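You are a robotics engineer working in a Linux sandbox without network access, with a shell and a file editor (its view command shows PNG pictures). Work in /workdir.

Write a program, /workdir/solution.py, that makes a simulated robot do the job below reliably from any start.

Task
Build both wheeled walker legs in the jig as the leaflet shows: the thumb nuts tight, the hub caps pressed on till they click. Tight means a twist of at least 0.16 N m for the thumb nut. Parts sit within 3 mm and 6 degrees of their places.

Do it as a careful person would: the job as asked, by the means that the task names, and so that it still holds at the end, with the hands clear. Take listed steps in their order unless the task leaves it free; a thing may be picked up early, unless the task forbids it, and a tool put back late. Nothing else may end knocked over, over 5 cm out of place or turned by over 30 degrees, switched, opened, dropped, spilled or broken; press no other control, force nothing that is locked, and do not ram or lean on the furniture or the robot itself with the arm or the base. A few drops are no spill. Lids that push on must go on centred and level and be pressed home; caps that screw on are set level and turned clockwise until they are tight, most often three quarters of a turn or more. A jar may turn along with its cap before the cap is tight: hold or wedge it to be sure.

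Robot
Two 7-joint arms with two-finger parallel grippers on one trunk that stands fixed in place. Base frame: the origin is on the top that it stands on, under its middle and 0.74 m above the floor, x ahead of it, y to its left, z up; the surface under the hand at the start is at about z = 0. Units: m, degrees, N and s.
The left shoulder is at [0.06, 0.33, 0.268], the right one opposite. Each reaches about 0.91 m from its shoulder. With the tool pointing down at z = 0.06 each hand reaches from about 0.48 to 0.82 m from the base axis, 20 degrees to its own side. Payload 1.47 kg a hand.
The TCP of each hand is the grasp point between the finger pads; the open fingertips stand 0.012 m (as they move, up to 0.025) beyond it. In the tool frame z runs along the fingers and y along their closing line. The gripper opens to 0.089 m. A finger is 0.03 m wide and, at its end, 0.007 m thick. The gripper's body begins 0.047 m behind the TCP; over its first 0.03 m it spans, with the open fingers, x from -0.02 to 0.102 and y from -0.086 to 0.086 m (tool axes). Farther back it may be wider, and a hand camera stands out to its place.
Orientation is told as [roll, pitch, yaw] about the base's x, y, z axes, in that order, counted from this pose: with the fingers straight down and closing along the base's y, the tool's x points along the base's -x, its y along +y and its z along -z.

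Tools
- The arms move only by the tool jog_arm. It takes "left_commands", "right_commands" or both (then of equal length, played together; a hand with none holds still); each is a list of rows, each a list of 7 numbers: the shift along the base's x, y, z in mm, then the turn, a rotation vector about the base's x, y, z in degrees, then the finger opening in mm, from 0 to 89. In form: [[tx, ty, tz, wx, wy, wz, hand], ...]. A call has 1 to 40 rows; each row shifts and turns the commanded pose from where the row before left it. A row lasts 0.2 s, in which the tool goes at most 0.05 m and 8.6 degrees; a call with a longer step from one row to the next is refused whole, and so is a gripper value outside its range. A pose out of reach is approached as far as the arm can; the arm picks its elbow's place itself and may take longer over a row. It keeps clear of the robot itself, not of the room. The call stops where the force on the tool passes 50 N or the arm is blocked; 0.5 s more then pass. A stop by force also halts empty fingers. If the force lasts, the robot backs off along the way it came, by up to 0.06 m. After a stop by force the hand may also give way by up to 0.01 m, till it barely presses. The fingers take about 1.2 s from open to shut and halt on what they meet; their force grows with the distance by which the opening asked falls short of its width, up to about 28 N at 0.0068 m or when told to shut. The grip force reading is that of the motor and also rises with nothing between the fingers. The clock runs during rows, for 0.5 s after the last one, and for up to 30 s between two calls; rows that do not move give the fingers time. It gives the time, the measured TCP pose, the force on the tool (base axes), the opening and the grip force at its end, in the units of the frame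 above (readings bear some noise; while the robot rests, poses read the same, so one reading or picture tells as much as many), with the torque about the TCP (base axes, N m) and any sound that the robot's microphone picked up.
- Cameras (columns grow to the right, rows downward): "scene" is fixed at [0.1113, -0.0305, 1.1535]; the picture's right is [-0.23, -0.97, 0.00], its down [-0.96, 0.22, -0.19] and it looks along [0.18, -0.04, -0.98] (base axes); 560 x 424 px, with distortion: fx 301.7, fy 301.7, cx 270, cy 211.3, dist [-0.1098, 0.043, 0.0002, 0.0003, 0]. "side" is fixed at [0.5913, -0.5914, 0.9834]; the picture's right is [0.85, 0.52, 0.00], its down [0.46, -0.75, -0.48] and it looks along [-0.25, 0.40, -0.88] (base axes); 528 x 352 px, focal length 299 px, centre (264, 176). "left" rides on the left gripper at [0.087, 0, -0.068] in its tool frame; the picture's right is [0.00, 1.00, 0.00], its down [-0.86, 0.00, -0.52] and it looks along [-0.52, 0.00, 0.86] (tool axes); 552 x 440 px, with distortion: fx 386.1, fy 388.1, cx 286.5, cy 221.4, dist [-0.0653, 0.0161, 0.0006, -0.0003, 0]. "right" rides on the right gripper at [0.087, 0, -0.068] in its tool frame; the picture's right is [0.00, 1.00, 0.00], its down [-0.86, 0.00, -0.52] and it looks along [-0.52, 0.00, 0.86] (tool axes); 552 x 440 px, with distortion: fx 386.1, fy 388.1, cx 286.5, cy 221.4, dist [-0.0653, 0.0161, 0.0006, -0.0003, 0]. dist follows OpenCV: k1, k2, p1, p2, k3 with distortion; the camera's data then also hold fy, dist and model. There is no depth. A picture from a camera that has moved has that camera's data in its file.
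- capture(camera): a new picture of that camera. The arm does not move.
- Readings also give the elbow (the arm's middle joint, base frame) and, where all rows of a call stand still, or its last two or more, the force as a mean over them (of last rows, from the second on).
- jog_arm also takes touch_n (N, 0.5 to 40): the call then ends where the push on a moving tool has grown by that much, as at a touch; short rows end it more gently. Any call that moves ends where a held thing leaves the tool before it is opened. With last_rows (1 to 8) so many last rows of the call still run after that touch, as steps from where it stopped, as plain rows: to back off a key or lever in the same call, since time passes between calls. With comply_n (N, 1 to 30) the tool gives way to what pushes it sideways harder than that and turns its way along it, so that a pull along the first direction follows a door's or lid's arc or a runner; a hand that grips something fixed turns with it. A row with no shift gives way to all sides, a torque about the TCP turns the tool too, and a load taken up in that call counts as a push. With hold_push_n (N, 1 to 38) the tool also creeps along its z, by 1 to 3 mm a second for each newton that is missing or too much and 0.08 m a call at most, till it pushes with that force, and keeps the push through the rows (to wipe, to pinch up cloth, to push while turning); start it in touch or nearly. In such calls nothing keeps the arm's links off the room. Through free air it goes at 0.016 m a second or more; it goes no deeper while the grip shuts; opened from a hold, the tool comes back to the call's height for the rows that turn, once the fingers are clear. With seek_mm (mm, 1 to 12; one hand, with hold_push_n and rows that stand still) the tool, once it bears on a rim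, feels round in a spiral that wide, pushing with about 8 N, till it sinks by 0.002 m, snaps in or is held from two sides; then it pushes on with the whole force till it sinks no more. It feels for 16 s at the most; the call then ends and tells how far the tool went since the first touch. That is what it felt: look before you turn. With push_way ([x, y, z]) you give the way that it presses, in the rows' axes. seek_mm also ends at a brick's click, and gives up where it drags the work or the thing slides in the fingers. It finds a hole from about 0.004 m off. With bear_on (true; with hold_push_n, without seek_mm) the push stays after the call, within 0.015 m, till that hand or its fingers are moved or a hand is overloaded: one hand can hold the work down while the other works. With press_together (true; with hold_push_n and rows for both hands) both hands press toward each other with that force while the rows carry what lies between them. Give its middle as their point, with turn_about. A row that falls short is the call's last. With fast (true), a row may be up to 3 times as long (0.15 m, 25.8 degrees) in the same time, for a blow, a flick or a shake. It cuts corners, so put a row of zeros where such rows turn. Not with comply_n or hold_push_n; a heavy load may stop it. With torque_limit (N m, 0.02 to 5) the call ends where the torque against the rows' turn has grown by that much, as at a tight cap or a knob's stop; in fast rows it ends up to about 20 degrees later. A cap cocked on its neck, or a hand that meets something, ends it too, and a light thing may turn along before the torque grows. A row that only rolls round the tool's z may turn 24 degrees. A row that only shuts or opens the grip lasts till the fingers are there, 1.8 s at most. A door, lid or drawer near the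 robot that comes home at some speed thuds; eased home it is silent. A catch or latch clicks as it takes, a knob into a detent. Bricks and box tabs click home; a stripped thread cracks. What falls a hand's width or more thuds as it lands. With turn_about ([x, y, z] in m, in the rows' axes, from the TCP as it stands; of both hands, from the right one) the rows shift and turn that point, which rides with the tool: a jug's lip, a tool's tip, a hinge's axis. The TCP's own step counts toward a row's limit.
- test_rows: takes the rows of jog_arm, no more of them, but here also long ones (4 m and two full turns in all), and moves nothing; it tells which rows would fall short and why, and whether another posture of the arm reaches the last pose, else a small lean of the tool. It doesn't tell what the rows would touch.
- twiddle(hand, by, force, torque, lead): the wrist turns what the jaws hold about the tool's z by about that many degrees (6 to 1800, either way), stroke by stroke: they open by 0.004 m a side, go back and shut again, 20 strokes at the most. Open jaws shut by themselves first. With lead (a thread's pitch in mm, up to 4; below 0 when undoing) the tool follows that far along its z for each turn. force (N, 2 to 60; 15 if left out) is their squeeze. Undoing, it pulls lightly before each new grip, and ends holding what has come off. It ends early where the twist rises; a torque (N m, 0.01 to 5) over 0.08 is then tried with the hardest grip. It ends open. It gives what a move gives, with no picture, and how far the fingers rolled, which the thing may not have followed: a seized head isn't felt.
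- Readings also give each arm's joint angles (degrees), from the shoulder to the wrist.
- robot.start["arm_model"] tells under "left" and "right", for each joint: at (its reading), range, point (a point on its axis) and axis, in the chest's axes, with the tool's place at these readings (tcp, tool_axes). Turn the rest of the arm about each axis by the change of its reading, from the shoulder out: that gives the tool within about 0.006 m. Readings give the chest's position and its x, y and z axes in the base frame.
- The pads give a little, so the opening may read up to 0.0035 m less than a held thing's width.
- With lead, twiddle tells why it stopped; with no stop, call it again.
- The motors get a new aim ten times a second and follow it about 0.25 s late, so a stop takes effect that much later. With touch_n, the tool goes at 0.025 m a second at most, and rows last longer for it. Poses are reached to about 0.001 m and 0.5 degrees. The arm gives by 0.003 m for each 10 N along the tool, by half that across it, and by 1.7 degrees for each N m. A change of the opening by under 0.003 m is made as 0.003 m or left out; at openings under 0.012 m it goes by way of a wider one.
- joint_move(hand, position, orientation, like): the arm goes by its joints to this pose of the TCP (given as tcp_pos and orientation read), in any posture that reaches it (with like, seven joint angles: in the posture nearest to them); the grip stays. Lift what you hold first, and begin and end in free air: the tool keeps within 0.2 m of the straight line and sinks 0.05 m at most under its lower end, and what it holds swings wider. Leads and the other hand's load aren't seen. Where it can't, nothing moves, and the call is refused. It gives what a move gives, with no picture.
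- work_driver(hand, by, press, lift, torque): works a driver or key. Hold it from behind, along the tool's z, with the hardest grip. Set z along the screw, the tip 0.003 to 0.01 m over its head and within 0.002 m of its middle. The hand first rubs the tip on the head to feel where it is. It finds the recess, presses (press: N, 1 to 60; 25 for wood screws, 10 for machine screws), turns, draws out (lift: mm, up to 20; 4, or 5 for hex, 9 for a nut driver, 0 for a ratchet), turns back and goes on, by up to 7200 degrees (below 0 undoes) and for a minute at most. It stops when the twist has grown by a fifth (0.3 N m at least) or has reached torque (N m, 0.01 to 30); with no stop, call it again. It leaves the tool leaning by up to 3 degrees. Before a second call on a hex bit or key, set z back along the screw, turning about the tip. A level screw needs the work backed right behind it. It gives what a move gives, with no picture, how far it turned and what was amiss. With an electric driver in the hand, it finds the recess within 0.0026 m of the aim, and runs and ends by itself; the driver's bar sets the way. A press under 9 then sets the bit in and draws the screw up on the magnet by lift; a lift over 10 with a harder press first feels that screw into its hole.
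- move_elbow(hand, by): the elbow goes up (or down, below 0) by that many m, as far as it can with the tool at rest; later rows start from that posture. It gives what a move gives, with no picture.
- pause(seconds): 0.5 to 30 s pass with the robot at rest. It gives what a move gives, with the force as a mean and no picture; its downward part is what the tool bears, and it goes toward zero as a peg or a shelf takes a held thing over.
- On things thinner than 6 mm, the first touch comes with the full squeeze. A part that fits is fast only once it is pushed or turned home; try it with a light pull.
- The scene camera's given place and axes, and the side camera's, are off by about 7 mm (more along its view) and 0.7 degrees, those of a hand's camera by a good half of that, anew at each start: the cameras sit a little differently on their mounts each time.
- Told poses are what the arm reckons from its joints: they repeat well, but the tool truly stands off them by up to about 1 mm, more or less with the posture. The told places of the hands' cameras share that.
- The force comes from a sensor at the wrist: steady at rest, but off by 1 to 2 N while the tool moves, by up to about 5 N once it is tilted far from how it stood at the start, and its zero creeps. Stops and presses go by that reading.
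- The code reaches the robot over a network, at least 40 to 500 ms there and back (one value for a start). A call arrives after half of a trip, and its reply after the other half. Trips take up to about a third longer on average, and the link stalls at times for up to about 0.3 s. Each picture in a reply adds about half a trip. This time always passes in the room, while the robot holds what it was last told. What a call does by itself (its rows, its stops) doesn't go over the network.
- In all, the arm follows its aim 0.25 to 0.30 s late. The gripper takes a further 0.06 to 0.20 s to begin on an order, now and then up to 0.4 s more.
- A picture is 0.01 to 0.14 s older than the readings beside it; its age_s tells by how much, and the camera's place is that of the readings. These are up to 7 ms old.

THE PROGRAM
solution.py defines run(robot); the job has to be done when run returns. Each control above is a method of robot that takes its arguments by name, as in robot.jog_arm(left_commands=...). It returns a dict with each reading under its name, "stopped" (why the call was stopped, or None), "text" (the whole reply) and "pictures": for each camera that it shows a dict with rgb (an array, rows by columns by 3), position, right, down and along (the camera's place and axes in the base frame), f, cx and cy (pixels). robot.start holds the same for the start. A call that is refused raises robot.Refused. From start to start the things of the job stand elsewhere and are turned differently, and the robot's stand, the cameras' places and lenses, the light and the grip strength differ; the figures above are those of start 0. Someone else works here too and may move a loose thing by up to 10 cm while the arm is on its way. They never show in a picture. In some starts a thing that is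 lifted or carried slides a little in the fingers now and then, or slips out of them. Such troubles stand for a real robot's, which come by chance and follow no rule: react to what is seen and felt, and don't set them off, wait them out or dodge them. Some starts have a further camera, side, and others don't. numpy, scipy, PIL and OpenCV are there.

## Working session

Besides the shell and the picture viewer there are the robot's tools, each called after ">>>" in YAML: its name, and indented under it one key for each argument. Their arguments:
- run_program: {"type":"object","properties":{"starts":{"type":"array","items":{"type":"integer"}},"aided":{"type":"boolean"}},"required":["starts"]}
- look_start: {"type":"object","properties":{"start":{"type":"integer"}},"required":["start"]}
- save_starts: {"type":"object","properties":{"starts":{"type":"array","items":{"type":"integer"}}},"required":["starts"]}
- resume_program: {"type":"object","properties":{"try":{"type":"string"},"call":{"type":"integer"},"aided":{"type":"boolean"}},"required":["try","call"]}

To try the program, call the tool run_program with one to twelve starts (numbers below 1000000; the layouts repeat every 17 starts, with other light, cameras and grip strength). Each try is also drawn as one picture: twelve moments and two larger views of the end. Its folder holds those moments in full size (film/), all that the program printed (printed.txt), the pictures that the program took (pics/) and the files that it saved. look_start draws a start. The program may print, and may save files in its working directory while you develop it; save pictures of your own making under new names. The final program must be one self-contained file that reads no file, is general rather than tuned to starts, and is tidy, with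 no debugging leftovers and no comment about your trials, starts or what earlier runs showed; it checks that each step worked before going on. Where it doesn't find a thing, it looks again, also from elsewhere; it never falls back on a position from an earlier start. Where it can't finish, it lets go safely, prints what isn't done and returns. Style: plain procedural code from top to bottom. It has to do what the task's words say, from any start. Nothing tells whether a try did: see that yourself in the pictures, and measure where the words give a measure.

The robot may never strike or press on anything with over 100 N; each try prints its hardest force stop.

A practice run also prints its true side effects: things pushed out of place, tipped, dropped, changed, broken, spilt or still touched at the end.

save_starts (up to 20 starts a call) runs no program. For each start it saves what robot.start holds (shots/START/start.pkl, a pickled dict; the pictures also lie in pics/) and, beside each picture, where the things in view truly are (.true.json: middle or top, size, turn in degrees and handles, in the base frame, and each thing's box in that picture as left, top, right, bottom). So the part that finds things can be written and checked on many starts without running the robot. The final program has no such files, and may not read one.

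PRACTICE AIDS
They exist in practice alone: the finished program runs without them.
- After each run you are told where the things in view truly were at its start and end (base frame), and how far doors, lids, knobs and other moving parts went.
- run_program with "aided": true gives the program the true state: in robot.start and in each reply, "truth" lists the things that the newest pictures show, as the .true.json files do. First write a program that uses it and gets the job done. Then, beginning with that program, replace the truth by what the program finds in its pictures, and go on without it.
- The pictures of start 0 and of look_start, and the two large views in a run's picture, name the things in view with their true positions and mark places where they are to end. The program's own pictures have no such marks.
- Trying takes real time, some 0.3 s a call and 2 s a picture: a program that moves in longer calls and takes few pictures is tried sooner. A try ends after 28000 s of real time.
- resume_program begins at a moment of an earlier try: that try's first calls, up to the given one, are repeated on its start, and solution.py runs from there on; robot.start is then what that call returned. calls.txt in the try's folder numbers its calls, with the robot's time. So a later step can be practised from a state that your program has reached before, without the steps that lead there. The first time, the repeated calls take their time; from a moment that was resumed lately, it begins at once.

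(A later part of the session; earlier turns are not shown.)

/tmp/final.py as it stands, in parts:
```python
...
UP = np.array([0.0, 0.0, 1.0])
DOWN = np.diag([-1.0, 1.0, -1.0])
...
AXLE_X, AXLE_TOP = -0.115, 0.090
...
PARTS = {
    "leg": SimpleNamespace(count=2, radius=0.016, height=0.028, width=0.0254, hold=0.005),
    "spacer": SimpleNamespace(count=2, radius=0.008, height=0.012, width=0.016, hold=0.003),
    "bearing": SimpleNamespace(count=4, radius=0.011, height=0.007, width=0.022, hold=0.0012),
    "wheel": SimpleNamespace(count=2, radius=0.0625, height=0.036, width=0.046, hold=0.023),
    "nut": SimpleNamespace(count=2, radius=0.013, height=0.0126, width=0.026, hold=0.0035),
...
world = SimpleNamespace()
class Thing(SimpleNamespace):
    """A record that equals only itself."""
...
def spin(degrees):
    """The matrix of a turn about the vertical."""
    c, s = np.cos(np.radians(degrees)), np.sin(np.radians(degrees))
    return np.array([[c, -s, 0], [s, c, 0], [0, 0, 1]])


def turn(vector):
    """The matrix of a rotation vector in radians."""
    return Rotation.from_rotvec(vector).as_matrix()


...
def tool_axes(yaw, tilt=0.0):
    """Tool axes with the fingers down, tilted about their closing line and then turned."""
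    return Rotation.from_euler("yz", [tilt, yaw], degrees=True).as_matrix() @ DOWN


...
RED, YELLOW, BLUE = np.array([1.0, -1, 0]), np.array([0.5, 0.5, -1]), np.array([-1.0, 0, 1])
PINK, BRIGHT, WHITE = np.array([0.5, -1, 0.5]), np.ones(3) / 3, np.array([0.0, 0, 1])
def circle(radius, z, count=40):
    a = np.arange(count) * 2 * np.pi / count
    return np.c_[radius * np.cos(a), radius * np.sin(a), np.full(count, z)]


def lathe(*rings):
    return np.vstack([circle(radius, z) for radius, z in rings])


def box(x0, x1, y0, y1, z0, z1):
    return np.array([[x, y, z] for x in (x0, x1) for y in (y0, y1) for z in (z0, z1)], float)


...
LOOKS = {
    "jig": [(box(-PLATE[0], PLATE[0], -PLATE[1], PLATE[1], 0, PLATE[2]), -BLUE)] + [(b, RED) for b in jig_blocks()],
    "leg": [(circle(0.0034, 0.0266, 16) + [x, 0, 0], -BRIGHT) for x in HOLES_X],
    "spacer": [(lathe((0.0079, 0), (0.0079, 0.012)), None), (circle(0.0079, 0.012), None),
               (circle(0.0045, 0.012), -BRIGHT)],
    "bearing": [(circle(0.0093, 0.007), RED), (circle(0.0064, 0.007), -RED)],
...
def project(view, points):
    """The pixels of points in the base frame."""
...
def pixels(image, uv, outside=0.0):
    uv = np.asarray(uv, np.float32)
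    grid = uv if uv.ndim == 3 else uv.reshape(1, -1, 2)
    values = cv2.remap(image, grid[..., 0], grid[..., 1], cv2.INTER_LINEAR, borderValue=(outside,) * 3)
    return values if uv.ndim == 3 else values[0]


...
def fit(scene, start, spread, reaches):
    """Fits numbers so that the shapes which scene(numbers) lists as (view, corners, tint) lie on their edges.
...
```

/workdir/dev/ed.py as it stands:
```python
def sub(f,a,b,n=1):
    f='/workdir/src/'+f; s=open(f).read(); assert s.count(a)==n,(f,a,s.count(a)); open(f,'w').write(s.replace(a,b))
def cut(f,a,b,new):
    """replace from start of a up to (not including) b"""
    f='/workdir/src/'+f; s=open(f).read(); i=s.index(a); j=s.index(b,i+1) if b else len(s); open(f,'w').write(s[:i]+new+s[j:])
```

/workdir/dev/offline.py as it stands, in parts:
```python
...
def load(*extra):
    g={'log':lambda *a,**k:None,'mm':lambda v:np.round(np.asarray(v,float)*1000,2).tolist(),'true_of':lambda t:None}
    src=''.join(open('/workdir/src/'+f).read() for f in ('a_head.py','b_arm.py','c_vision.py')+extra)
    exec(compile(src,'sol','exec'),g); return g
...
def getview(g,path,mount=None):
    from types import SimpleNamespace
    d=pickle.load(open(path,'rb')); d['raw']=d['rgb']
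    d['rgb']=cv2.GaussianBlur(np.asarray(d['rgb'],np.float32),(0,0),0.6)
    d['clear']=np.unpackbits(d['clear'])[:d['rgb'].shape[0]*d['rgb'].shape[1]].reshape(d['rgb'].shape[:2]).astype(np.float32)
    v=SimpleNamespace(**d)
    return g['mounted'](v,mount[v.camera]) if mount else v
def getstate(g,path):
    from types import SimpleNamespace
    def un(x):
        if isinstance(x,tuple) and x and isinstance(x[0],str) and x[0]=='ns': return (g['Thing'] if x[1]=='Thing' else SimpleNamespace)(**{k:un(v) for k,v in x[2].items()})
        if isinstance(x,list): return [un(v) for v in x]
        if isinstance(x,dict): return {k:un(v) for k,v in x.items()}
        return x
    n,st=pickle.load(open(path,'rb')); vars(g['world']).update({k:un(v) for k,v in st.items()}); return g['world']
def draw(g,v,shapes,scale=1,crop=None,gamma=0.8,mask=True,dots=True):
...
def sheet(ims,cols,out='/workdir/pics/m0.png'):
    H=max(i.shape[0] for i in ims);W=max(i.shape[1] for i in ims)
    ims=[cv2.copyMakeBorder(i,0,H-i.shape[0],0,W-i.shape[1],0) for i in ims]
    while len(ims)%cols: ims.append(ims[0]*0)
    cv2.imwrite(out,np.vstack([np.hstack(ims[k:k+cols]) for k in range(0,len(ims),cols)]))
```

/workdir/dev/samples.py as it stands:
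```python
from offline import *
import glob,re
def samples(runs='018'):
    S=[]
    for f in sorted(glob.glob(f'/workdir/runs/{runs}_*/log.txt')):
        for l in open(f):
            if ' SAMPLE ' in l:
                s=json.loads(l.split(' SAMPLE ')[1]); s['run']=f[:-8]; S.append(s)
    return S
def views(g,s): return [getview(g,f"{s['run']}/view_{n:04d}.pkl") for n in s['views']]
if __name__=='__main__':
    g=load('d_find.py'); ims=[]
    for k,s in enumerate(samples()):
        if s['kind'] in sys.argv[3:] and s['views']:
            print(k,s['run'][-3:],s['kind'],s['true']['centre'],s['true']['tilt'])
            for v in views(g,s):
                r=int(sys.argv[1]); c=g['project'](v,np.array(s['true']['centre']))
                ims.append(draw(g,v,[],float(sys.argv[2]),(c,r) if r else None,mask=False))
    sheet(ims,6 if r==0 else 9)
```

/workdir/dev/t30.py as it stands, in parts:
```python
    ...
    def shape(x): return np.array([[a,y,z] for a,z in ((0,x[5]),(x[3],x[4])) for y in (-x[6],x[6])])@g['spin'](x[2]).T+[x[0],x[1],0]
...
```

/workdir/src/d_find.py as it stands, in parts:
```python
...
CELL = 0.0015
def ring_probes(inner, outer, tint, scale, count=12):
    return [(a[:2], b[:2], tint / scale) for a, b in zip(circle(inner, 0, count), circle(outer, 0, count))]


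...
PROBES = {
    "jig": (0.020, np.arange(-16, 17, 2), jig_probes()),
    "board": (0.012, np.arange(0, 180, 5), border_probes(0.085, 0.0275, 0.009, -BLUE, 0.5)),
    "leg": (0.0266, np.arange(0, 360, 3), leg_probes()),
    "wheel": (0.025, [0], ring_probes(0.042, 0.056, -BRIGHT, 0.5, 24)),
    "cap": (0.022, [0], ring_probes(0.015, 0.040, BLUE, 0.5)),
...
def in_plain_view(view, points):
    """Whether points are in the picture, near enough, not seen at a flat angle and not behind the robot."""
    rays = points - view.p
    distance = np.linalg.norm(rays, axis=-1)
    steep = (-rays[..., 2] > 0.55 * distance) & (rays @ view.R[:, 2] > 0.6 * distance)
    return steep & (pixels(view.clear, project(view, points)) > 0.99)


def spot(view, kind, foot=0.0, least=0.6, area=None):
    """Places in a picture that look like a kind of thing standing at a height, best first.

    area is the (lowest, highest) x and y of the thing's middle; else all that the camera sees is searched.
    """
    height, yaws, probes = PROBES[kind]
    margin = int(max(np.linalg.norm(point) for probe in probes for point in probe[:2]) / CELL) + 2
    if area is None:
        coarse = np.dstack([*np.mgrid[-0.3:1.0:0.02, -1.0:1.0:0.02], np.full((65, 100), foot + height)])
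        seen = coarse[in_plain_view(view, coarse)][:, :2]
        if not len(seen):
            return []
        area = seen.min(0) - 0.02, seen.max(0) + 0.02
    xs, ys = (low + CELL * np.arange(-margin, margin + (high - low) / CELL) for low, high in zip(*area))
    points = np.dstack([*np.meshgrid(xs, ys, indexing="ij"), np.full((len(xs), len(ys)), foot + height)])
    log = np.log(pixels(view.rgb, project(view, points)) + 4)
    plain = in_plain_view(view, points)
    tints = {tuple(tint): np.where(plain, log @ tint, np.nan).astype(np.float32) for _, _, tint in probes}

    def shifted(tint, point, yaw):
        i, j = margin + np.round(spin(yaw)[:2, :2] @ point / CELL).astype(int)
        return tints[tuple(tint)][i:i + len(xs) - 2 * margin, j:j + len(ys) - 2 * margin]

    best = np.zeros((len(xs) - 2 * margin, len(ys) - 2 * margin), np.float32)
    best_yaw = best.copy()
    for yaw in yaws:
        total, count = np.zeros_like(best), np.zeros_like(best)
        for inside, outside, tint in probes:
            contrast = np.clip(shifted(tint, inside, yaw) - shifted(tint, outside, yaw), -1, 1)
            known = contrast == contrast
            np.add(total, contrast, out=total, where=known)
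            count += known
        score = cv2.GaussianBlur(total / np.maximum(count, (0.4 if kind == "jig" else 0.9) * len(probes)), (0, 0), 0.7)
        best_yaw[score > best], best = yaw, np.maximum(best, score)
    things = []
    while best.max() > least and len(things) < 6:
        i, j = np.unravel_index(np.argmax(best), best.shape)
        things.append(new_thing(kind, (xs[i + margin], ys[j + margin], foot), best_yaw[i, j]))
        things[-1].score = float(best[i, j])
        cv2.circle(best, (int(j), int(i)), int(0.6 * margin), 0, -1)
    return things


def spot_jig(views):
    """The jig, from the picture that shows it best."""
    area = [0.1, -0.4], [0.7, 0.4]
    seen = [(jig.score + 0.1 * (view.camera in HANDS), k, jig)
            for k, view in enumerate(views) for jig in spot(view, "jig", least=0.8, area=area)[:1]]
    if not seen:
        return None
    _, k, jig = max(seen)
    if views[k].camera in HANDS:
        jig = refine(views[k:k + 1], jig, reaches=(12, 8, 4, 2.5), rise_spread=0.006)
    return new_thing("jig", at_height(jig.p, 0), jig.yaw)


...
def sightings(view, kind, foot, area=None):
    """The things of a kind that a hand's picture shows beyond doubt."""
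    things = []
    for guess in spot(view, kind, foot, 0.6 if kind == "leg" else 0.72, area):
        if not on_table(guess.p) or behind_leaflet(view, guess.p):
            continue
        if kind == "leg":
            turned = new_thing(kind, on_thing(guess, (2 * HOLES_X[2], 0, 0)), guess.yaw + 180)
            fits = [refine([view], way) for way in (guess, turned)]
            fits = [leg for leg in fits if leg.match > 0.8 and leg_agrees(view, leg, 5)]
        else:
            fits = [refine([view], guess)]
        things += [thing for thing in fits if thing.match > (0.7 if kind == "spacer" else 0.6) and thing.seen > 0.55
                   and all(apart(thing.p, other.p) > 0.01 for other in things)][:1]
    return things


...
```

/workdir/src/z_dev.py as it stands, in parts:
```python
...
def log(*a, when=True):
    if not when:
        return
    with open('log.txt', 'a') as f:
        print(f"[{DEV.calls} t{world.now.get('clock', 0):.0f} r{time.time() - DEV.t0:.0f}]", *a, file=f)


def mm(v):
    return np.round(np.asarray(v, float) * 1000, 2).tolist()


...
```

```bash
cd /workdir && python3 - <<'E'
import sys; sys.path.insert(0,'dev')
import os; os.chdir('dev')
import samples as S
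for i,s in enumerate(S.samples()):
    print(i, {k:(v if k not in ('views',) else v) for k,v in s.items()} if isinstance(s,dict) else s)
E
```

```text
0 {'kind': 'leg', 'first': 125, 'views': [129, 132, 135], 'true': {'name': 'walker leg', 'centre': [0.392, -0.227, 0.045], 'size': [0.032, 0.27, 0.09], 'yaw': -93.0, 'tilt': 0, 'foot_top_z': [0.0, 0.09]}, 'run': '/workdir/runs/018_start135'}
1 {'kind': 'leg', 'first': 144, 'views': [148, 151, 154], 'true': {'name': 'walker leg', 'centre': [0.385, -0.237, 0.045], 'size': [0.032, 0.27, 0.09], 'yaw': -95.0, 'tilt': 0, 'foot_top_z': [0.0, 0.09]}, 'run': '/workdir/runs/018_start137'}
2 {'kind': 'leg', 'first': 98, 'views': [102, 105, 108], 'true': {'name': 'walker leg', 'centre': [0.358, -0.032, 0.027], 'size': [0.032, 0.27, 0.09], 'yaw': -176.0, 'tilt': 90, 'foot_top_z': [0.01, 0.044]}, 'run': '/workdir/runs/018_start139'}
3 {'kind': 'leg', 'first': 96, 'views': [100, 103, 106], 'true': {'name': 'walker leg', 'centre': [0.388, -0.001, 0.03], 'size': [0.032, 0.27, 0.09], 'yaw': -81.0, 'tilt': 87, 'foot_top_z': [0.01, 0.049]}, 'run': '/workdir/runs/018_start143'}
4 {'kind': 'leg', 'first': 124, 'views': [128, 131, 134], 'true': {'name': 'walker leg', 'centre': [0.166, -0.038, 0.015], 'size': [0.032, 0.27, 0.09], 'yaw': 74.0, 'tilt': 90, 'foot_top_z': [-0.002, 0.032]}, 'run': '/workdir/runs/018_start143'}
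5 {'kind': 'leg', 'first': 99, 'views': [103, 106, 109], 'true': {'name': 'walker leg', 'centre': [0.378, -0.088, 0.027], 'size': [0.032, 0.27, 0.09], 'yaw': -166.0, 'tilt': 90, 'foot_top_z': [0.01, 0.044]}, 'run': '/workdir/runs/018_start145'}
6 {'kind': 'leg', 'first': 127, 'views': [131, 134, 137], 'true': {'name': 'walker leg', 'centre': [0.343, -0.202, 0.015], 'size': [0.032, 0.27, 0.09], 'yaw': -167.0, 'tilt': 90, 'foot_top_z': [-0.002, 0.032]}, 'run': '/workdir/runs/018_start145'}
7 {'kind': 'spacer', 'first': 154, 'views': [158, 161, 164], 'true': {'name': 'spacer', 'centre': [0.403, 0.152, 0.006], 'size': [0.016, 0.015, 0.012], 'yaw': -67.0, 'tilt': 0, 'foot_top_z': [0.0, 0.012]}, 'run': '/workdir/runs/018_start153'}
8 {'kind': 'spacer', 'first': 183, 'views': [187, 190, 193], 'true': {'name': 'spacer', 'centre': [0.399, -0.613, 0.006], 'size': [0.016, 0.015, 0.012], 'yaw': 115.0, 'tilt': 180, 'foot_top_z': [0.0, 0.012]}, 'run': '/workdir/runs/018_start153'}
9 {'kind': 'bearing', 'first': 211, 'views': [215, 218, 221], 'true': {'name': 'ball bearing', 'centre': [0.327, -0.143, 0.016], 'size': [0.022, 0.022, 0.007], 'yaw': -94.0, 'tilt': 0, 'foot_top_z': [0.012, 0.019]}, 'run': '/workdir/runs/018_start153'}
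10 {'kind': 'bearing', 'first': 238, 'views': [242, 245, 248], 'true': {'name': 'ball bearing', 'centre': [0.471, -0.534, 0.004], 'size': [0.022, 0.022, 0.007], 'yaw': -38.0, 'tilt': 180, 'foot_top_z': [0.0, 0.007]}, 'run': '/workdir/runs/018_start153'}
11 {'kind': 'nut', 'first': 268, 'views': [272, 275, 278], 'true': {'name': 'thumb nut', 'centre': [0.337, 0.202, 0.006], 'size': [0.026, 0.026, 0.012], 'yaw': -164.0, 'tilt': 180, 'foot_top_z': [0.0, 0.013]}, 'run': '/workdir/runs/018_start153'}
12 {'kind': 'nut', 'first': 296, 'views': [], 'true': {'name': 'thumb nut', 'centre': [0.338, -0.786, 0.013], 'size': [0.026, 0.026, 0.012], 'yaw': 122.0, 'tilt': 90, 'foot_top_z': [-0.004, 0.03]}, 'run': '/workdir/runs/018_start153'}
13 {'kind': 'cap', 'first': 318, 'views': [], 'true': {'name': 'hub cap', 'centre': [0.108, -0.401, 0.023], 'size': [0.046, 0.046, 0.026], 'yaw': 16.0, 'tilt': 90, 'foot_top_z': [-0.002, 0.048]}, 'run': '/workdir/runs/018_start153'}
14 {'kind': 'cap', 'first': 339, 'views': [343, 346, 349], 'true': {'name': 'hub cap', 'centre': [0.446, -0.144, 0.025], 'size': [0.046, 0.046, 0.026], 'yaw': -79.0, 'tilt': 0, 'foot_top_z': [0.012, 0.038]}, 'run': '/workdir/runs/018_start153'}
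15 {'kind': 'wheel', 'first': 367, 'views': [371, 374, 377], 'true': {'name': 'walker wheel', 'centre': [0.202, -0.082, 0.038], 'size': [0.125, 0.125, 0.036], 'yaw': 174.0, 'tilt': 22, 'foot_top_z': [-0.004, 0.08]}, 'run': '/workdir/runs/018_start153'}
16 {'kind': 'spacer', 'first': 147, 'views': [151, 154, 157], 'true': {'name': 'spacer', 'centre': [0.354, 0.208, 0.018], 'size': [0.016, 0.015, 0.012], 'yaw': -68.0, 'tilt': 0, 'foot_top_z': [0.012, 0.024]}, 'run': '/workdir/runs/018_start157'}
17 {'kind': 'bearing', 'first': 212, 'views': [216, 219, 222], 'true': {'name': 'ball bearing', 'centre': [0.228, 0.09, 0.004], 'size': [0.022, 0.022, 0.007], 'yaw': -149.0, 'tilt': 180, 'foot_top_z': [0.0, 0.007]}, 'run': '/workdir/runs/018_start157'}
18 {'kind': 'leg', 'first': 109, 'views': [114, 117, 120], 'true': {'name': 'walker leg', 'centre': [0.188, -0.195, 0.045], 'size': [0.032, 0.27, 0.09], 'yaw': -105.0, 'tilt': 0, 'foot_top_z': [0.0, 0.09]}, 'run': '/workdir/runs/018_start158'}
19 {'kind': 'leg', 'first': 140, 'views': [144, 147, 150], 'true': {'name': 'walker leg', 'centre': [0.355, -0.097, 0.071], 'size': [0.032, 0.27, 0.09], 'yaw': -87.0, 'tilt': 0, 'foot_top_z': [0.026, 0.116]}, 'run': '/workdir/runs/018_start158'}
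20 {'kind': 'spacer', 'first': 167, 'views': [171, 174, 177], 'true': {'name': 'spacer', 'centre': [0.39, -0.098, 0.018], 'size': [0.016, 0.015, 0.012], 'yaw': -99.0, 'tilt': 180, 'foot_top_z': [0.012, 0.024]}, 'run': '/workdir/runs/018_start161'}
21 {'kind': 'spacer', 'first': 196, 'views': [200, 203, 206], 'true': {'name': 'spacer', 'centre': [0.307, -0.012, 0.018], 'size': [0.016, 0.015, 0.012], 'yaw': -104.0, 'tilt': 0, 'foot_top_z': [0.012, 0.024]}, 'run': '/workdir/runs/018_start161'}
22 {'kind': 'bearing', 'first': 224, 'views': [228, 231, 234], 'true': {'name': 'ball bearing', 'centre': [0.3, 0.166, 0.004], 'size': [0.022, 0.022, 0.007], 'yaw': -14.0, 'tilt': 0, 'foot_top_z': [0.0, 0.007]}, 'run': '/workdir/runs/018_start161'}
23 {'kind': 'bearing', 'first': 252, 'views': [], 'true': {'name': 'ball bearing', 'centre': [0.427, -0.659, 0.004], 'size': [0.022, 0.022, 0.007], 'yaw': -40.0, 'tilt': 180, 'foot_top_z': [0.0, 0.007]}, 'run': '/workdir/runs/018_start161'}
24 {'kind': 'wheel', 'first': 345, 'views': [349, 352, 355], 'true': {'name': 'walker wheel', 'centre': [0.287, 0.068, 0.049], 'size': [0.125, 0.125, 0.036], 'yaw': -76.0, 'tilt': 37, 'foot_top_z': [-0.011, 0.11]}, 'run': '/workdir/runs/018_start161'}
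25 {'kind': 'spacer', 'first': 185, 'views': [189, 192, 195], 'true': {'name': 'spacer', 'centre': [0.366, 0.112, 0.01], 'size': [0.016, 0.015, 0.012], 'yaw': -61.0, 'tilt': 42, 'foot_top_z': [-0.002, 0.021]}, 'run': '/workdir/runs/018_start164'}
26 {'kind': 'spacer', 'first': 213, 'views': [217, 220, 223], 'true': {'name': 'spacer', 'centre': [0.272, -0.145, 0.006], 'size': [0.016, 0.015, 0.012], 'yaw': -33.0, 'tilt': 0, 'foot_top_z': [0.0, 0.012]}, 'run': '/workdir/runs/018_start164'}
27 {'kind': 'bearing', 'first': 242, 'views': [246, 249, 252], 'true': {'name': 'ball bearing', 'centre': [0.246, 0.133, 0.004], 'size': [0.022, 0.022, 0.007], 'yaw': -151.0, 'tilt': 180, 'foot_top_z': [0.0, 0.007]}, 'run': '/workdir/runs/018_start164'}
28 {'kind': 'bearing', 'first': 271, 'views': [], 'true': {'name': 'ball bearing', 'centre': [0.729, -0.35, 0.011], 'size': [0.022, 0.022, 0.007], 'yaw': -44.0, 'tilt': 90, 'foot_top_z': [-0.004, 0.026]}, 'run': '/workdir/runs/018_start164'}
29 {'kind': 'nut', 'first': 289, 'views': [], 'true': {'name': 'thumb nut', 'centre': [0.594, 0.096, 0.009], 'size': [0.026, 0.026, 0.012], 'yaw': -21.0, 'tilt': 180, 'foot_top_z': [0.003, 0.016]}, 'run': '/workdir/runs/018_start164'}
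30 {'kind': 'nut', 'first': 319, 'views': [323, 326, 329], 'true': {'name': 'thumb nut', 'centre': [0.273, -0.154, 0.006], 'size': [0.026, 0.026, 0.012], 'yaw': -26.0, 'tilt': 180, 'foot_top_z': [0.0, 0.013]}, 'run': '/workdir/runs/018_start164'}
31 {'kind': 'cap', 'first': 348, 'views': [], 'true': {'name': 'hub cap', 'centre': [0.269, 0.555, 0.013], 'size': [0.046, 0.046, 0.026], 'yaw': 169.0, 'tilt': 180, 'foot_top_z': [0.0, 0.026]}, 'run': '/workdir/runs/018_start164'}
```

```bash
cd /workdir
cat > src/f_search.py <<'E'


# ---------------------------------------------------------------- finding a part that has fallen

TUBE = circle(0.0127, 0, 24)[:, [2, 0, 1]] + UP * 0.014
LEG_ENDS = np.array([[AXLE_X, 0, 0.014], [0.1225, 0, 0.014]])

# A part's shapes, however it lies: corners, tint, and whether they show only from above (1) or from below (-1).
FORMS = {
    "leg": [(box(-0.135, -0.095, -0.016, 0.016, 0, 0.028), -BRIGHT, 0), (box(0.11, 0.135, -0.014, 0.014, 0, 0.028), -BRIGHT, 0),
            (np.vstack([TUBE + [x, 0, 0] for x in (-0.095, 0.11)]), None, 0),
            (lathe((0.004, 0.028), (0.004, AXLE_TOP))[::3] + [AXLE_X, 0, 0], None, 0)]
    + [(corners, tint, 1) for corners, tint in LOOKS["leg"]],
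    "spacer": [(*LOOKS["spacer"][0], 0), (*LOOKS["spacer"][2], 1), (circle(0.0045, 0), -BRIGHT, -1)],
    "bearing": [(lathe((0.011, 0), (0.011, 0.007)), None, 0)]
    + [(corners * [1, 1, side > 0], tint, side) for corners, tint in LOOKS["bearing"] for side in (1, -1)],
    "wheel": [(corners, tint, 1) for corners, tint in LOOKS["wheel"]],
    "nut": [(*LOOKS["nut"][0], 0), (*LOOKS["nut"][1], 1), (circle(0.0041, 0), -BRIGHT, -1), (circle(0.008, 0), None, -1)],
    "cap": [(*LOOKS["cap"][0], 0), (circle(0.0205, 0), None, -1)],
}

# A part, or an end of a leg, as a patch in a picture: a radius that it fills, one that it stays within, and its tint.
PATCHES = {"leg": (0.008, 0.034, -BRIGHT / 0.8), "spacer": (0.005, 0.013, WHITE / 0.3),
           "bearing": (0.0075, 0.016, None), "wheel": (0.030, 0.056, -BRIGHT / 0.6),
           "nut": (0.007, 0.019, YELLOW / 0.6), "cap": (0.012, 0.034, BLUE / 0.8)}


def stands_out(view, kind, points):
    """How much a patch round each point looks like a part, from -1 to 1; not a number where it is out of view."""
    inner, outer, tint = PATCHES[kind]
    rings = [project(view, points[:, None] + ring @ view.R.T) for ring in (circle(inner, 0, 8), circle(outer, 0, 12))]
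    inside, outside = (np.log(pixels(view.rgb, ring) + 4) for ring in rings)
    contrast = inside.mean(1, keepdims=True) - outside
    contrast = np.linalg.norm(contrast, axis=2) / 0.5 if tint is None else contrast @ tint
    clear = (pixels(view.clear, rings[0]).min(1) > 0.99) & (pixels(view.clear, rings[1]).mean(1) > 0.7)
    return np.where(clear, np.tanh(np.sort(contrast, 1)[:, :9]).mean(1), np.nan)
E
cat > dev/t_search.py <<'E'
from samples import *
g=load('d_find.py','f_search.py')
S=samples()
ims=[]
for k,s in enumerate(S):
    if not s['views'] or (len(sys.argv)>1 and s['kind'] not in sys.argv[1:]): continue
    V=views(g,s); c=np.array(s['true']['centre']); kind=s['kind']
    if kind=='leg': continue
    P=c+np.mgrid[-0.25:0.25:0.003,-0.25:0.25:0.003,0:1].reshape(3,-1).T
    sc=g['stands_out'](V[0],kind,P)
    at=[float(g['stands_out'](v,kind,c[None])[0]) for v in V]
    far=np.linalg.norm(P-c,axis=1)>0.03
    print(k,kind,s['true']['tilt'],np.round(at,2),'elsewhere',np.nanmax(sc[far]).round(2))
    m=np.nan_to_num(sc).reshape(167,167).clip(0,1)
    ims.append(cv2.applyColorMap((m*255).astype(np.uint8),cv2.COLORMAP_JET)); cv2.putText(ims[-1],f'{k} {kind}',(2,12),0,0.4,(255,255,255))
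sheet(ims,6)
E
cd dev && python3 t_search.py
```

```text
7 spacer 0 [-0.29  0.39  0.38] elsewhere 0.7
8 spacer 180 [0.61 0.66 0.67] elsewhere 0.36
9 bearing 0 [0.88 0.54 0.95] elsewhere 0.96
10 bearing 180 [0.95 0.9  0.98] elsewhere 0.98
11 nut 180 [ 0.91 -0.26  0.93] elsewhere 0.35
14 cap 0 [0.84 0.92 0.92] elsewhere 0.35
15 wheel 22 [0.92 0.9  0.9 ] elsewhere 0.74
16 spacer 0 [0.25 0.87 0.55] elsewhere 0.76
17 bearing 180 [0.98 0.97 0.77] elsewhere 1.0
20 spacer 180 [0.87 0.94 0.72] elsewhere 0.95
21 spacer 0 [0.82 0.87 0.82] elsewhere 0.75
22 bearing 0 [0.51 0.98 0.81] elsewhere 1.0
24 wheel 37 [0.97 0.63 0.93] elsewhere 0.9
25 spacer 42 [-0.87 -0.32 -0.3 ] elsewhere 0.95
26 spacer 0 [ 0.34 -0.1   0.6 ] elsewhere 0.95
27 bearing 180 [0.58 0.97 0.79] elsewhere 0.97
30 nut 180 [0.93 0.5  0.92] elsewhere 0.44
```

```bash
cd /workdir/dev && python3 samples.py 36 2.2 spacer bearing nut cap
```

```text
7 153 spacer [0.403, 0.152, 0.006] 0
8 153 spacer [0.399, -0.613, 0.006] 180
9 153 bearing [0.327, -0.143, 0.016] 0
10 153 bearing [0.471, -0.534, 0.004] 180
11 153 nut [0.337, 0.202, 0.006] 180
14 153 cap [0.446, -0.144, 0.025] 0
16 157 spacer [0.354, 0.208, 0.018] 0
17 157 bearing [0.228, 0.09, 0.004] 180
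20 161 spacer [0.39, -0.098, 0.018] 180
21 161 spacer [0.307, -0.012, 0.018] 0
22 161 bearing [0.3, 0.166, 0.004] 0
25 164 spacer [0.366, 0.112, 0.01] 42
26 164 spacer [0.272, -0.145, 0.006] 0
27 164 bearing [0.246, 0.133, 0.004] 180
30 164 nut [0.273, -0.154, 0.006] 180
```

View /workdir/pics/m0.png

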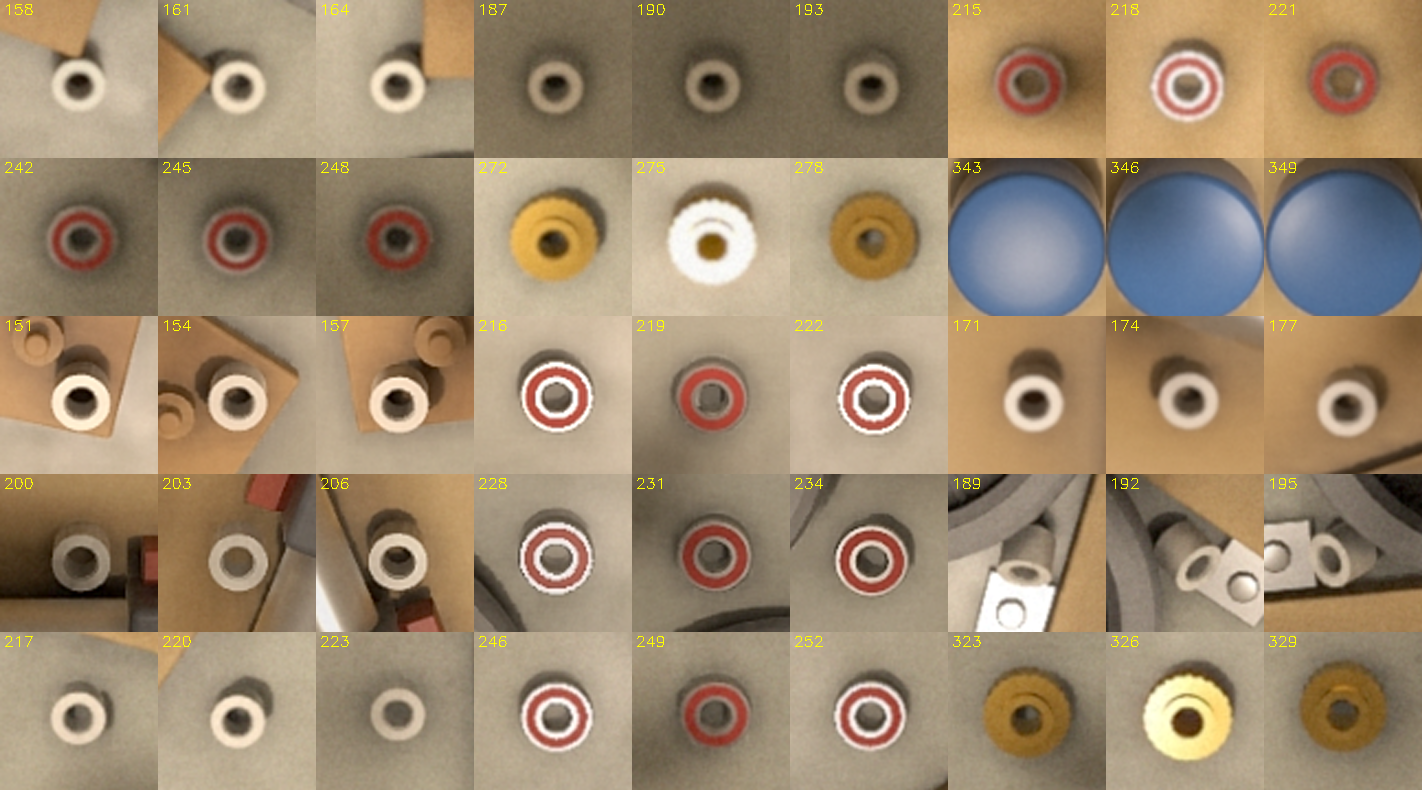

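```bash
cd /workdir && python3 - <<'E'
import sys; sys.path.insert(0,'dev')
from ed import *
sub('d_find.py','''def spot(view, kind, foot=0.0, least=0.6, area=None):
    """Places in a picture that look like a kind of thing standing at a height, best first.

    area is the (lowest, highest) x and y of the thing's middle; else all that the camera sees is searched.
    """
    height, yaws, probes = PROBES[kind]''','''def spot(views, kind, foot=0.0, least=0.6, area=None, signs=PROBES):
    """Places that look like a kind of thing standing at a height in the pictures, best first.

    area is the (lowest, highest) x and y of the thing's middle; else all that the first picture shows is searched.
    """
    height, yaws, probes = signs[kind]''')
sub('d_find.py','seen = coarse[in_plain_view(view, coarse)][:, :2]','seen = coarse[in_plain_view(views[0], coarse)][:, :2]')
sub('d_find.py','''    log = np.log(pixels(view.rgb, project(view, points)) + 4)
    plain = in_plain_view(view, points)
    tints = {tuple(tint): np.where(plain, log @ tint, np.nan).astype(np.float32) for _, _, tint in probes}

    def shifted(tint, point, yaw):
        i, j = margin + np.round(spin(yaw)[:2, :2] @ point / CELL).astype(int)
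        return tints[tuple(tint)][i:i + len(xs) - 2 * margin, j:j + len(ys) - 2 * margin]

    best = np.zeros((len(xs) - 2 * margin, len(ys) - 2 * margin), np.float32)
    best_yaw = best.copy()
    for yaw in yaws:
        total, count = np.zeros_like(best), np.zeros_like(best)
        for inside, outside, tint in probes:
            contrast = np.clip(shifted(tint, inside, yaw) - shifted(tint, outside, yaw), -1, 1)
            known = contrast == contrast
            np.add(total, contrast, out=total, where=known)
            count += known
        score = cv2.GaussianBlur(total / np.maximum(count, (0.4 if kind == "jig" else 0.9) * len(probes)), (0, 0), 0.7)
        best_yaw[score > best], best = yaw, np.maximum(best, score)
''','''    logs = np.array([np.log(pixels(view.rgb, project(view, points)) + 4) for view in views])
    plain = np.array([in_plain_view(view, points) for view in views])
    tints = {tuple(tint): np.where(plain, logs @ tint, np.nan).astype(np.float32) for _, _, tint in probes}

    def shifted(tint, point, yaw):
        i, j = margin + np.round(spin(yaw)[:2, :2] @ point / CELL).astype(int)
        return tints[tuple(tint)][:, i:i + len(xs) - 2 * margin, j:j + len(ys) - 2 * margin]

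    best = np.zeros((len(xs) - 2 * margin, len(ys) - 2 * margin), np.float32)
    best_yaw, needed = best.copy(), (0.4 if kind == "jig" else 0.9) * len(probes) * (len(views) + 1) / 2
    for yaw in yaws:
        total, count = np.zeros((2, len(views), *best.shape), np.float32)
        for inside, outside, tint in probes:
            contrast = np.clip(shifted(tint, inside, yaw) - shifted(tint, outside, yaw), -1, 1)
            known = contrast == contrast
            np.add(total, contrast, out=total, where=known)
            count += known
        score = cv2.GaussianBlur(total.sum(0) / np.maximum(count.sum(0), needed), (0, 0), 0.7)
        best_yaw[score > best], best = yaw, np.maximum(best, score)
''')
sub('d_find.py','for jig in spot(view, "jig"','for jig in spot([view], "jig"')
sub('d_find.py','for guess in spot(view, kind, foot,','for guess in spot([view], kind, foot,')
E
cat > src/f_search.py <<'E'


# ---------------------------------------------------------------- finding a part that has fallen

def dark_ends():
    across = [((x, s * 0.004), (x, s * 0.030)) for x in (-0.125, -0.105, 0.118, 0.127) for s in (-1, 1)]
    along = [((x, y), (x + step, y)) for x, step in ((-0.125, -0.024), (-0.105, 0.024), (0.12, -0.024), (0.125, 0.024))
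             for y in (-0.004, 0.004)]
    return [(a, b, -BRIGHT / 0.6) for a, b in across + along]


# Probes as before, for a part that may lie any way.
PATCHES = {
    "leg": (0.014, np.arange(0, 360, 2), dark_ends()),
    "wheel": (0.018, [0], ring_probes(0.030, 0.056, -BRIGHT, 0.6, 24)),
    "cap": (0.013, [0], ring_probes(0.010, 0.036, BLUE, 0.6)),
    "nut": (0.006, [0], ring_probes(0.006, 0.020, YELLOW, 0.5)),
    "bearing": (0.0035, [0], ring_probes(0.004, 0.017, PINK, 0.08)),
    "spacer": (0.006, [0], ring_probes(0.003, 0.014, WHITE, 0.3)),
}

TUBE = circle(0.0127, 0, 24)[:, [2, 0, 1]] + UP * 0.014

# The shapes of a part that may lie any way: corners, tint, and whether they show only from above (1) or below (-1).
FORMS = {
    "leg": [(box(-0.135, -0.095, -0.016, 0.016, 0, 0.028), -BRIGHT, 0),
            (box(0.110, 0.135, -0.014, 0.014, 0, 0.028), -BRIGHT, 0),
            (np.vstack([TUBE + [x, 0, 0] for x in (-0.095, 0.11)]), None, 0),
            (lathe((0.004, 0.028), (0.004, AXLE_TOP))[::3] + [AXLE_X, 0, 0], None, 0)]
    + [(*look, 1) for look in LOOKS["leg"]],
    "spacer": [(*LOOKS["spacer"][0], 0)]
    + [(corners * [1, 1, side > 0], tint, side) for corners, tint in LOOKS["spacer"][1:] for side in (1, -1)],
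    "bearing": [(lathe((0.011, 0), (0.011, 0.007)), None, 0)]
    + [(corners * [1, 1, side > 0], tint, side) for corners, tint in LOOKS["bearing"] for side in (1, -1)],
    "wheel": [(*look, 1) for look in LOOKS["wheel"]],
    "nut": [(lathe((0.0128, 0.003), (0.0128, 0.0126)), None, 0), (*LOOKS["nut"][1], 1),
            (circle(0.0041, 0), -BRIGHT, -1), (circle(0.008, 0), None, -1)],
    "cap": [(*LOOKS["cap"][0], 0), (circle(0.0205, 0), None, -1)],
}


def middle_of(thing):
    return thing.p + UP * PARTS[thing.kind].height / 2


def fit_fallen(views, kind, middle, axes):
    """A part fitted to the views in place and attitude, with the share of its outlines that was found as its match."""
    centre = UP * PARTS[kind].height / 2
    for reaches in ((10, 6, 4), (3, 2, 2)):
        facing = [(view.p - middle) @ axes[:, 2] / np.linalg.norm(view.p - middle) for view in views]
        shapes = [(view, corners - centre, tint) for view, cosine in zip(views, facing)
                  for corners, tint, side in FORMS[kind] if side == 0 or side * cosine > 0.25]

        def scene(x):
            turned = turn(x[3:]) @ axes
            return [(view, corners @ turned.T + x[:3], tint) for view, corners, tint in shapes]

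        x, seen, found = fit(scene, [*middle, 0, 0, 0], [0.005] * 3 + [0.2] * 3, reaches)
        middle, axes = x[:3], turn(x[3:]) @ axes
    seen = seen * [np.ptp(corners, axis=0).sum() ** 0.5 for _, corners, _ in shapes]
    return Thing(kind=kind, middle=middle, axes=axes, match=seen @ found / max(seen.sum(), 1e-6),
                 proof=seen @ (found - 0.4), parts=found)


def attitudes(guess):
    """Ways in which a part may lie, to start fitting from."""
    if guess.kind == "leg":
        return [spin(guess.yaw + yaw) @ turn([roll, 0, 0]) for yaw in (0, 180) for roll in np.arange(-3, 4) * 0.55]
    leans = {"wheel": (25,), "nut": (45, 90, 135), "cap": (45, 90, 135)}.get(guess.kind, (40, 80))
    flat = [np.eye(3)] + [DOWN] * (guess.kind in ("nut", "cap"))
    return flat + [tool_axes(yaw, lean) @ DOWN for lean in leans for yaw in range(0, 360, 45)]


def make_out(views, kind, p):
    """The part near a place as the views show it, or None."""
    reach = 0.09 if kind == "leg" else 0.035
    guesses = []
    for signs in (PROBES, PATCHES):
        spotted = [guess for foot in np.arange(0, 0.05 if kind == "leg" else 0.11, 0.012 if kind == "leg" else 0.004)
                   for guess in spot(views, kind, foot, 0.3, (p[:2] - reach, p[:2] + reach), signs) if is_new(guess)]
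        guesses += sorted(spotted, key=lambda guess: -guess.score)[:1]
    log("guesses", [(mm(middle_of(guess)), round(guess.score, 2), guess.yaw) for guess in guesses])
    fits = [fit_fallen(views, kind, middle_of(guess), axes) for guess in guesses for axes in attitudes(guess)]
    return sorted(fits, key=lambda fitted: -fitted.proof)


def is_new(guess):
    return all(np.linalg.norm(middle_of(guess) - middle_of(thing)) > 1.2 * PARTS[guess.kind].radius
               for thing in world.things if thing.kind == guess.kind)
E
cat > dev/t_search.py <<'E'
from samples import *
from multiprocessing import Pool
g=load('d_find.py','f_search.py')
S=samples()
def one(k):
    s=S[k]; V=views(g,s); c=np.array(s['true']['centre']); kind=s['kind']
    w=getstate(g,f"{s['run']}/state_d{s['first']}.pkl"); w.things=w.things[:-1]
    out=[]; g['log']=lambda *a,**k: out.append(' '.join(map(str,a)))
    t0=time.time(); F=g['make_out'](V,kind,c+[0.012,-0.01,0])
    txt=f"{k} {kind} true {g['mm'](c)} tilt {s['true']['tilt']} t{time.time()-t0:.1f} "+' '.join(out)
    shown=[]
    for f in F:
        up=f.axes[:,2]
        if any(up@u>0.9 for u in shown): continue
        shown.append(up)
        centre=f.middle+(up*0.031 if 0 else 0)
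        txt+=f"\n     d {g['mm'](centre-c)} tilt {np.degrees(np.arccos(up[2].clip(-1,1))):.0f} match {f.match:.2f} proof {f.proof:.2f}"+(f' {np.round(f.parts,1)}' if len(shown)==1 and kind!='leg' else '')
        if len(shown)>=3: break
    ims=[]
    if F:
        f=F[0]; cen=np.array([0,0,g['PARTS'][kind].height/2])
        for v in V:
            cos=(v.p-f.middle)@f.axes[:,2]/np.linalg.norm(v.p-f.middle)
            sh=[(c_-cen)@f.axes.T+f.middle for c_,_,side in g['FORMS'][kind] if side==0 or side*cos>0.25]
            ims.append(draw(g,v,sh,0.7,mask=False) if kind in('leg','wheel') else draw(g,v,sh,3.5*(0.6 if kind=='cap' else 1),(g['project'](v,f.middle),50 if kind=='cap' else 30),mask=False))
    return txt,ims
if __name__=='__main__':
    ks=[k for k,s in enumerate(S) if s['views'] and (s['kind'] in sys.argv[1:] or str(k) in sys.argv[1:])]
    with Pool(2) as p: R=p.map(one,ks,1)
    for t,_ in R: print(t)
    ims=[i for _,x in R for i in x]; sheet(ims,3 if ims[0].shape[1]>300 else 6)
E
cd dev && OMP_NUM_THREADS=1 OPENBLAS_NUM_THREADS=1 python3 t_search.py spacer bearing nut cap
```

```text
7 spacer true [403.0, 152.0, 6.0] tilt 0 t1.1 guesses [([402.5, 152.0, 6.0], 0.82, 0.0), ([438.5, 107.0, 22.0], 0.74, 0.0)]
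     d [0.04, 0.31, 0.04] tilt 3 match 0.87 proof 0.73 [0.7 1.  0.9 0.9 0.9 0.8 0.7 1.  1. ]
     d [-1.43, 3.15, -0.75] tilt 29 match 0.63 proof 0.36
     d [3.69, 2.2, 1.24] tilt 47 match 0.49 proof 0.14
8 spacer true [399.0, -613.0, 6.0] tilt 180 t0.6 guesses [([398.5, -613.0, 6.0], 0.87, 0.0)]
     d [-0.42, 0.06, 0.54] tilt 5 match 0.85 proof 0.71 [0.7 1.  1.  0.7 1.  0.9 0.8 0.9 0.9]
     d [-1.67, -2.77, 0.91] tilt 32 match 0.64 proof 0.38
     d [-1.93, 2.92, 2.48] tilt 52 match 0.55 proof 0.24
9 bearing true [327.0, -143.0, 16.0] tilt 0 t1.2 guesses [([326.5, -143.0, 15.5], 0.95, 0.0), ([323.5, -140.0, 19.5], 0.86, 0.0)]
     d [-0.45, -0.17, -0.76] tilt 2 match 0.85 proof 0.78 [0.5 1.  1.  0.6 0.9 1.  1.  0.8 1. ]
     d [0.34, 0.4, 2.33] tilt 33 match 0.52 proof 0.20
     d [1.22, -1.65, -3.9] tilt 84 match 0.61 proof 0.14
10 bearing true [471.0, -534.0, 4.0] tilt 180 t1.3 guesses [([472.0, -534.0, 3.5], 0.93, 0.0), ([475.0, -538.5, 7.5], 0.74, 0.0)]
     d [-1.88, 0.01, -1.45] tilt 31 match 0.71 proof 0.53 [0.6 1.  1.  0.5 0.7 0.7 0.6 0.6 0.8]
     d [0.24, 0.29, -1.06] tilt 0 match 0.67 proof 0.47
     d [1.06, -2.18, 1.35] tilt 81 match 0.61 proof 0.14
11 nut true [337.0, 202.0, 6.0] tilt 180 t1.7 guesses [([336.5, 200.5, 6.3], 0.63, 0.0), ([338.0, 202.0, 6.3], 0.68, 0.0)]
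     d [-0.8, 0.15, 0.68] tilt 177 match 0.72 proof 0.53 [0.8 0.9 0.5 0.7 1.  0.3 0.9 0.6 0.8]
     d [-1.1, 0.24, -1.95] tilt 6 match 0.78 proof 0.43
     d [-0.12, -0.27, -1.12] tilt 20 match 0.58 proof 0.20
14 cap true [446.0, -144.0, 25.0] tilt 0 t1.5 guesses [([444.0, -144.0, 13.0], 1.0, 0.0), ([439.5, -144.0, 21.0], 1.0, 0.0)]
     d [-0.01, 0.58, -0.71] tilt 1 match 0.87 proof 0.48 [1.  0.9 0.7]
     d [-0.14, 0.56, -4.61] tilt 178 match 0.63 proof 0.43
     d [1.75, 0.17, -0.58] tilt 57 match 0.54 proof 0.15
16 spacer true [354.0, 208.0, 18.0] tilt 0 t1.1 guesses [([353.5, 208.0, 18.0], 0.81, 0.0), ([389.5, 181.0, 82.0], 0.51, 0.0)]
     d [0.33, -0.14, 0.15] tilt 1 match 0.96 proof 0.87 [0.8 1.  1.  0.9 1.  1.  0.9 1.  1. ]
     d [-1.24, 2.88, -1.46] tilt 28 match 0.61 proof 0.33
     d [3.47, 1.58, -0.87] tilt 27 match 0.60 proof 0.31
17 bearing true [228.0, 90.0, 4.0] tilt 180 t1.1 guesses [([229.0, 90.0, 3.5], 0.84, 0.0), ([233.5, 88.5, 7.5], 0.66, 0.0)]
     d [0.13, -0.59, -0.92] tilt 5 match 0.84 proof 0.77 [0.7 1.  1.  0.5 1.  1.  0.6 1.  1. ]
     d [0.5, 0.57, 3.07] tilt 39 match 0.51 proof 0.19
     d [0.23, -0.2, -4.7] tilt 88 match 0.65 proof 0.17
20 spacer true [390.0, -98.0, 18.0] tilt 180 t1.2 guesses [([389.5, -99.5, 18.0], 0.93, 0.0), ([386.5, -132.5, 34.0], 0.98, 0.0)]
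     d [-0.72, -2.06, 0.0] tilt 13 match 0.83 proof 0.68 [0.8 1.  0.8 0.6 0.6 1.  1.  1.  0.9]
     d [-0.15, 2.24, 0.65] tilt 36 match 0.53 proof 0.20
     d [3.0, -3.37, 1.16] tilt 43 match 0.49 proof 0.14
21 spacer true [307.0, -12.0, 18.0] tilt 0 t1.3 guesses [([306.5, -12.0, 18.0], 0.91, 0.0), ([302.0, 10.5, 34.0], 0.93, 0.0)]
     d [0.06, -0.07, 0.54] tilt 1 match 0.91 proof 0.79 [0.9 1.  1.  0.8 0.9 0.7 0.9 1.  1. ]
     d [-4.58, 25.45, 20.42] tilt 69 match 0.62 proof 0.14
     d [0.84, 0.12, 2.74] tilt 98 match 0.47 proof 0.06
22 bearing true [300.0, 166.0, 4.0] tilt 0 t1.2 guesses [([299.5, 166.0, 3.5], 0.88, 0.0), ([305.5, 164.5, 7.5], 0.67, 0.0)]
     d [0.01, -0.8, -0.6] tilt 4 match 0.81 proof 0.72 [0.7 1.  1.  0.5 1.  1.  0.4 1.  1. ]
     d [-0.04, 0.42, 3.39] tilt 38 match 0.57 proof 0.29
     d [1.83, 0.49, -0.6] tilt 92 match 0.53 proof 0.09
25 spacer true [366.0, 112.0, 10.0] tilt 42 t1.3 guesses [([361.0, 112.0, 10.0], 0.68, 0.0), ([407.5, 110.5, 22.0], 0.78, 0.0)]
     d [-0.19, 0.25, -0.26] tilt 44 match 0.77 proof 0.58 [0.7 1.  1.  0.6 0.6 0.9 0.6 0.7 1. ]
     d [41.91, -4.17, 2.28] tilt 84 match 0.46 proof 0.05
     d [41.56, -1.52, 11.21] tilt 103 match 0.46 proof 0.05
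26 spacer true [272.0, -145.0, 6.0] tilt 0 t1.2 guesses [([270.0, -145.0, 6.0], 0.79, 0.0), ([300.0, -134.5, 30.0], 0.45, 0.0)]
     d [-1.25, -0.94, -0.39] tilt 10 match 0.85 proof 0.71 [0.6 1.  1.  0.7 1.  1.  0.7 1.  0.9]
     d [2.22, 1.18, -0.38] tilt 37 match 0.53 proof 0.20
     d [0.93, 2.44, -1.83] tilt 41 match 0.48 proof 0.12
27 bearing true [246.0, 133.0, 4.0] tilt 180 t1.3 guesses [([245.5, 133.0, 3.5], 0.9, 0.0), ([226.0, 88.0, 27.5], 0.74, 0.0)]
     d [-0.7, 0.11, -1.09] tilt 2 match 0.82 proof 0.72 [0.6 1.  1.  0.3 1.  1.  0.7 1.  1. ]
     d [-26.57, -47.59, 14.04] tilt 93 match 0.53 proof 0.14
     d [-0.66, 0.22, -3.95] tilt 85 match 0.57 proof 0.11
30 nut true [273.0, -154.0, 6.0] tilt 180 t1.7 guesses [([272.5, -155.5, 6.3], 0.87, 0.0), ([274.0, -155.5, 6.3], 0.92, 0.0)]
     d [-1.51, -0.14, 0.41] tilt 176 match 0.72 proof 0.52 [0.8 0.4 0.7 0.6 0.6 0.6 1.  0.6 0.9]
     d [-1.83, -0.31, -2.42] tilt 9 match 0.71 proof 0.34
     d [-0.74, -0.24, -1.5] tilt 30 match 0.62 proof 0.24
```

```bash
cd /workdir/dev && cat > t_cap.py <<'E'
from samples import *
g=load('d_find.py','f_search.py')
ims=[]
for run,lo,hi in (('017_start162',690,800),('018_start153',310,345),('018_start164',340,360)):
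    for f in sorted(glob.glob(f'/workdir/runs/{run}/view_*.pkl')):
        n=int(f[-8:-4])
        if not lo<=n<=hi: continue
        v=getview(g,f)
        for t in v.truth:
            if t['name']=='hub cap' and t['tilt']>20:
                c=g['project'](v,np.array(t['centre']))
                if 10<c[0]<540 and 10<c[1]<430:
                    print(run,n,v.camera,t['centre'],t['tilt'],t['yaw'],c.round(),np.round(v.p,2)); ims.append(draw(g,v,[],2,(c,60),mask=False))
sheet(ims,5)
E
python3 t_cap.py
```

```text
017_start162 701 right [0.167, -0.35, 0.023] 90 -9.0 [ 33. 110.] [ 0.2  -0.11  0.36]
017_start162 712 right [0.167, -0.35, 0.023] 90 -9.0 [293. 352.] [ 0.17 -0.35  0.3 ]
017_start162 716 right [0.167, -0.35, 0.023] 90 -9.0 [283. 206.] [ 0.33 -0.45  0.36]
017_start162 719 right [0.167, -0.35, 0.023] 90 -9.0 [354. 140.] [ 0.24 -0.24  0.36]
017_start162 723 right [0.167, -0.35, 0.023] 90 -9.0 [184. 191.] [ 0.07 -0.52  0.36]
017_start162 726 right [0.167, -0.35, 0.023] 90 -9.0 [266. 362.] [ 0.45 -0.54  0.29]
017_start162 729 right [0.167, -0.35, 0.023] 90 -9.0 [194. 250.] [-0.04 -0.51  0.36]
017_start162 734 right [0.167, -0.35, 0.023] 90 -9.0 [326. 269.] [-0.   -0.14  0.36]
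017_start162 740 left [0.167, -0.35, 0.023] 90 -9.0 [355. 140.] [ 0.24 -0.23  0.36]
017_start162 783 left [0.167, -0.35, 0.023] 90 -9.0 [398. 166.] [ 0.15 -0.17  0.36]
```

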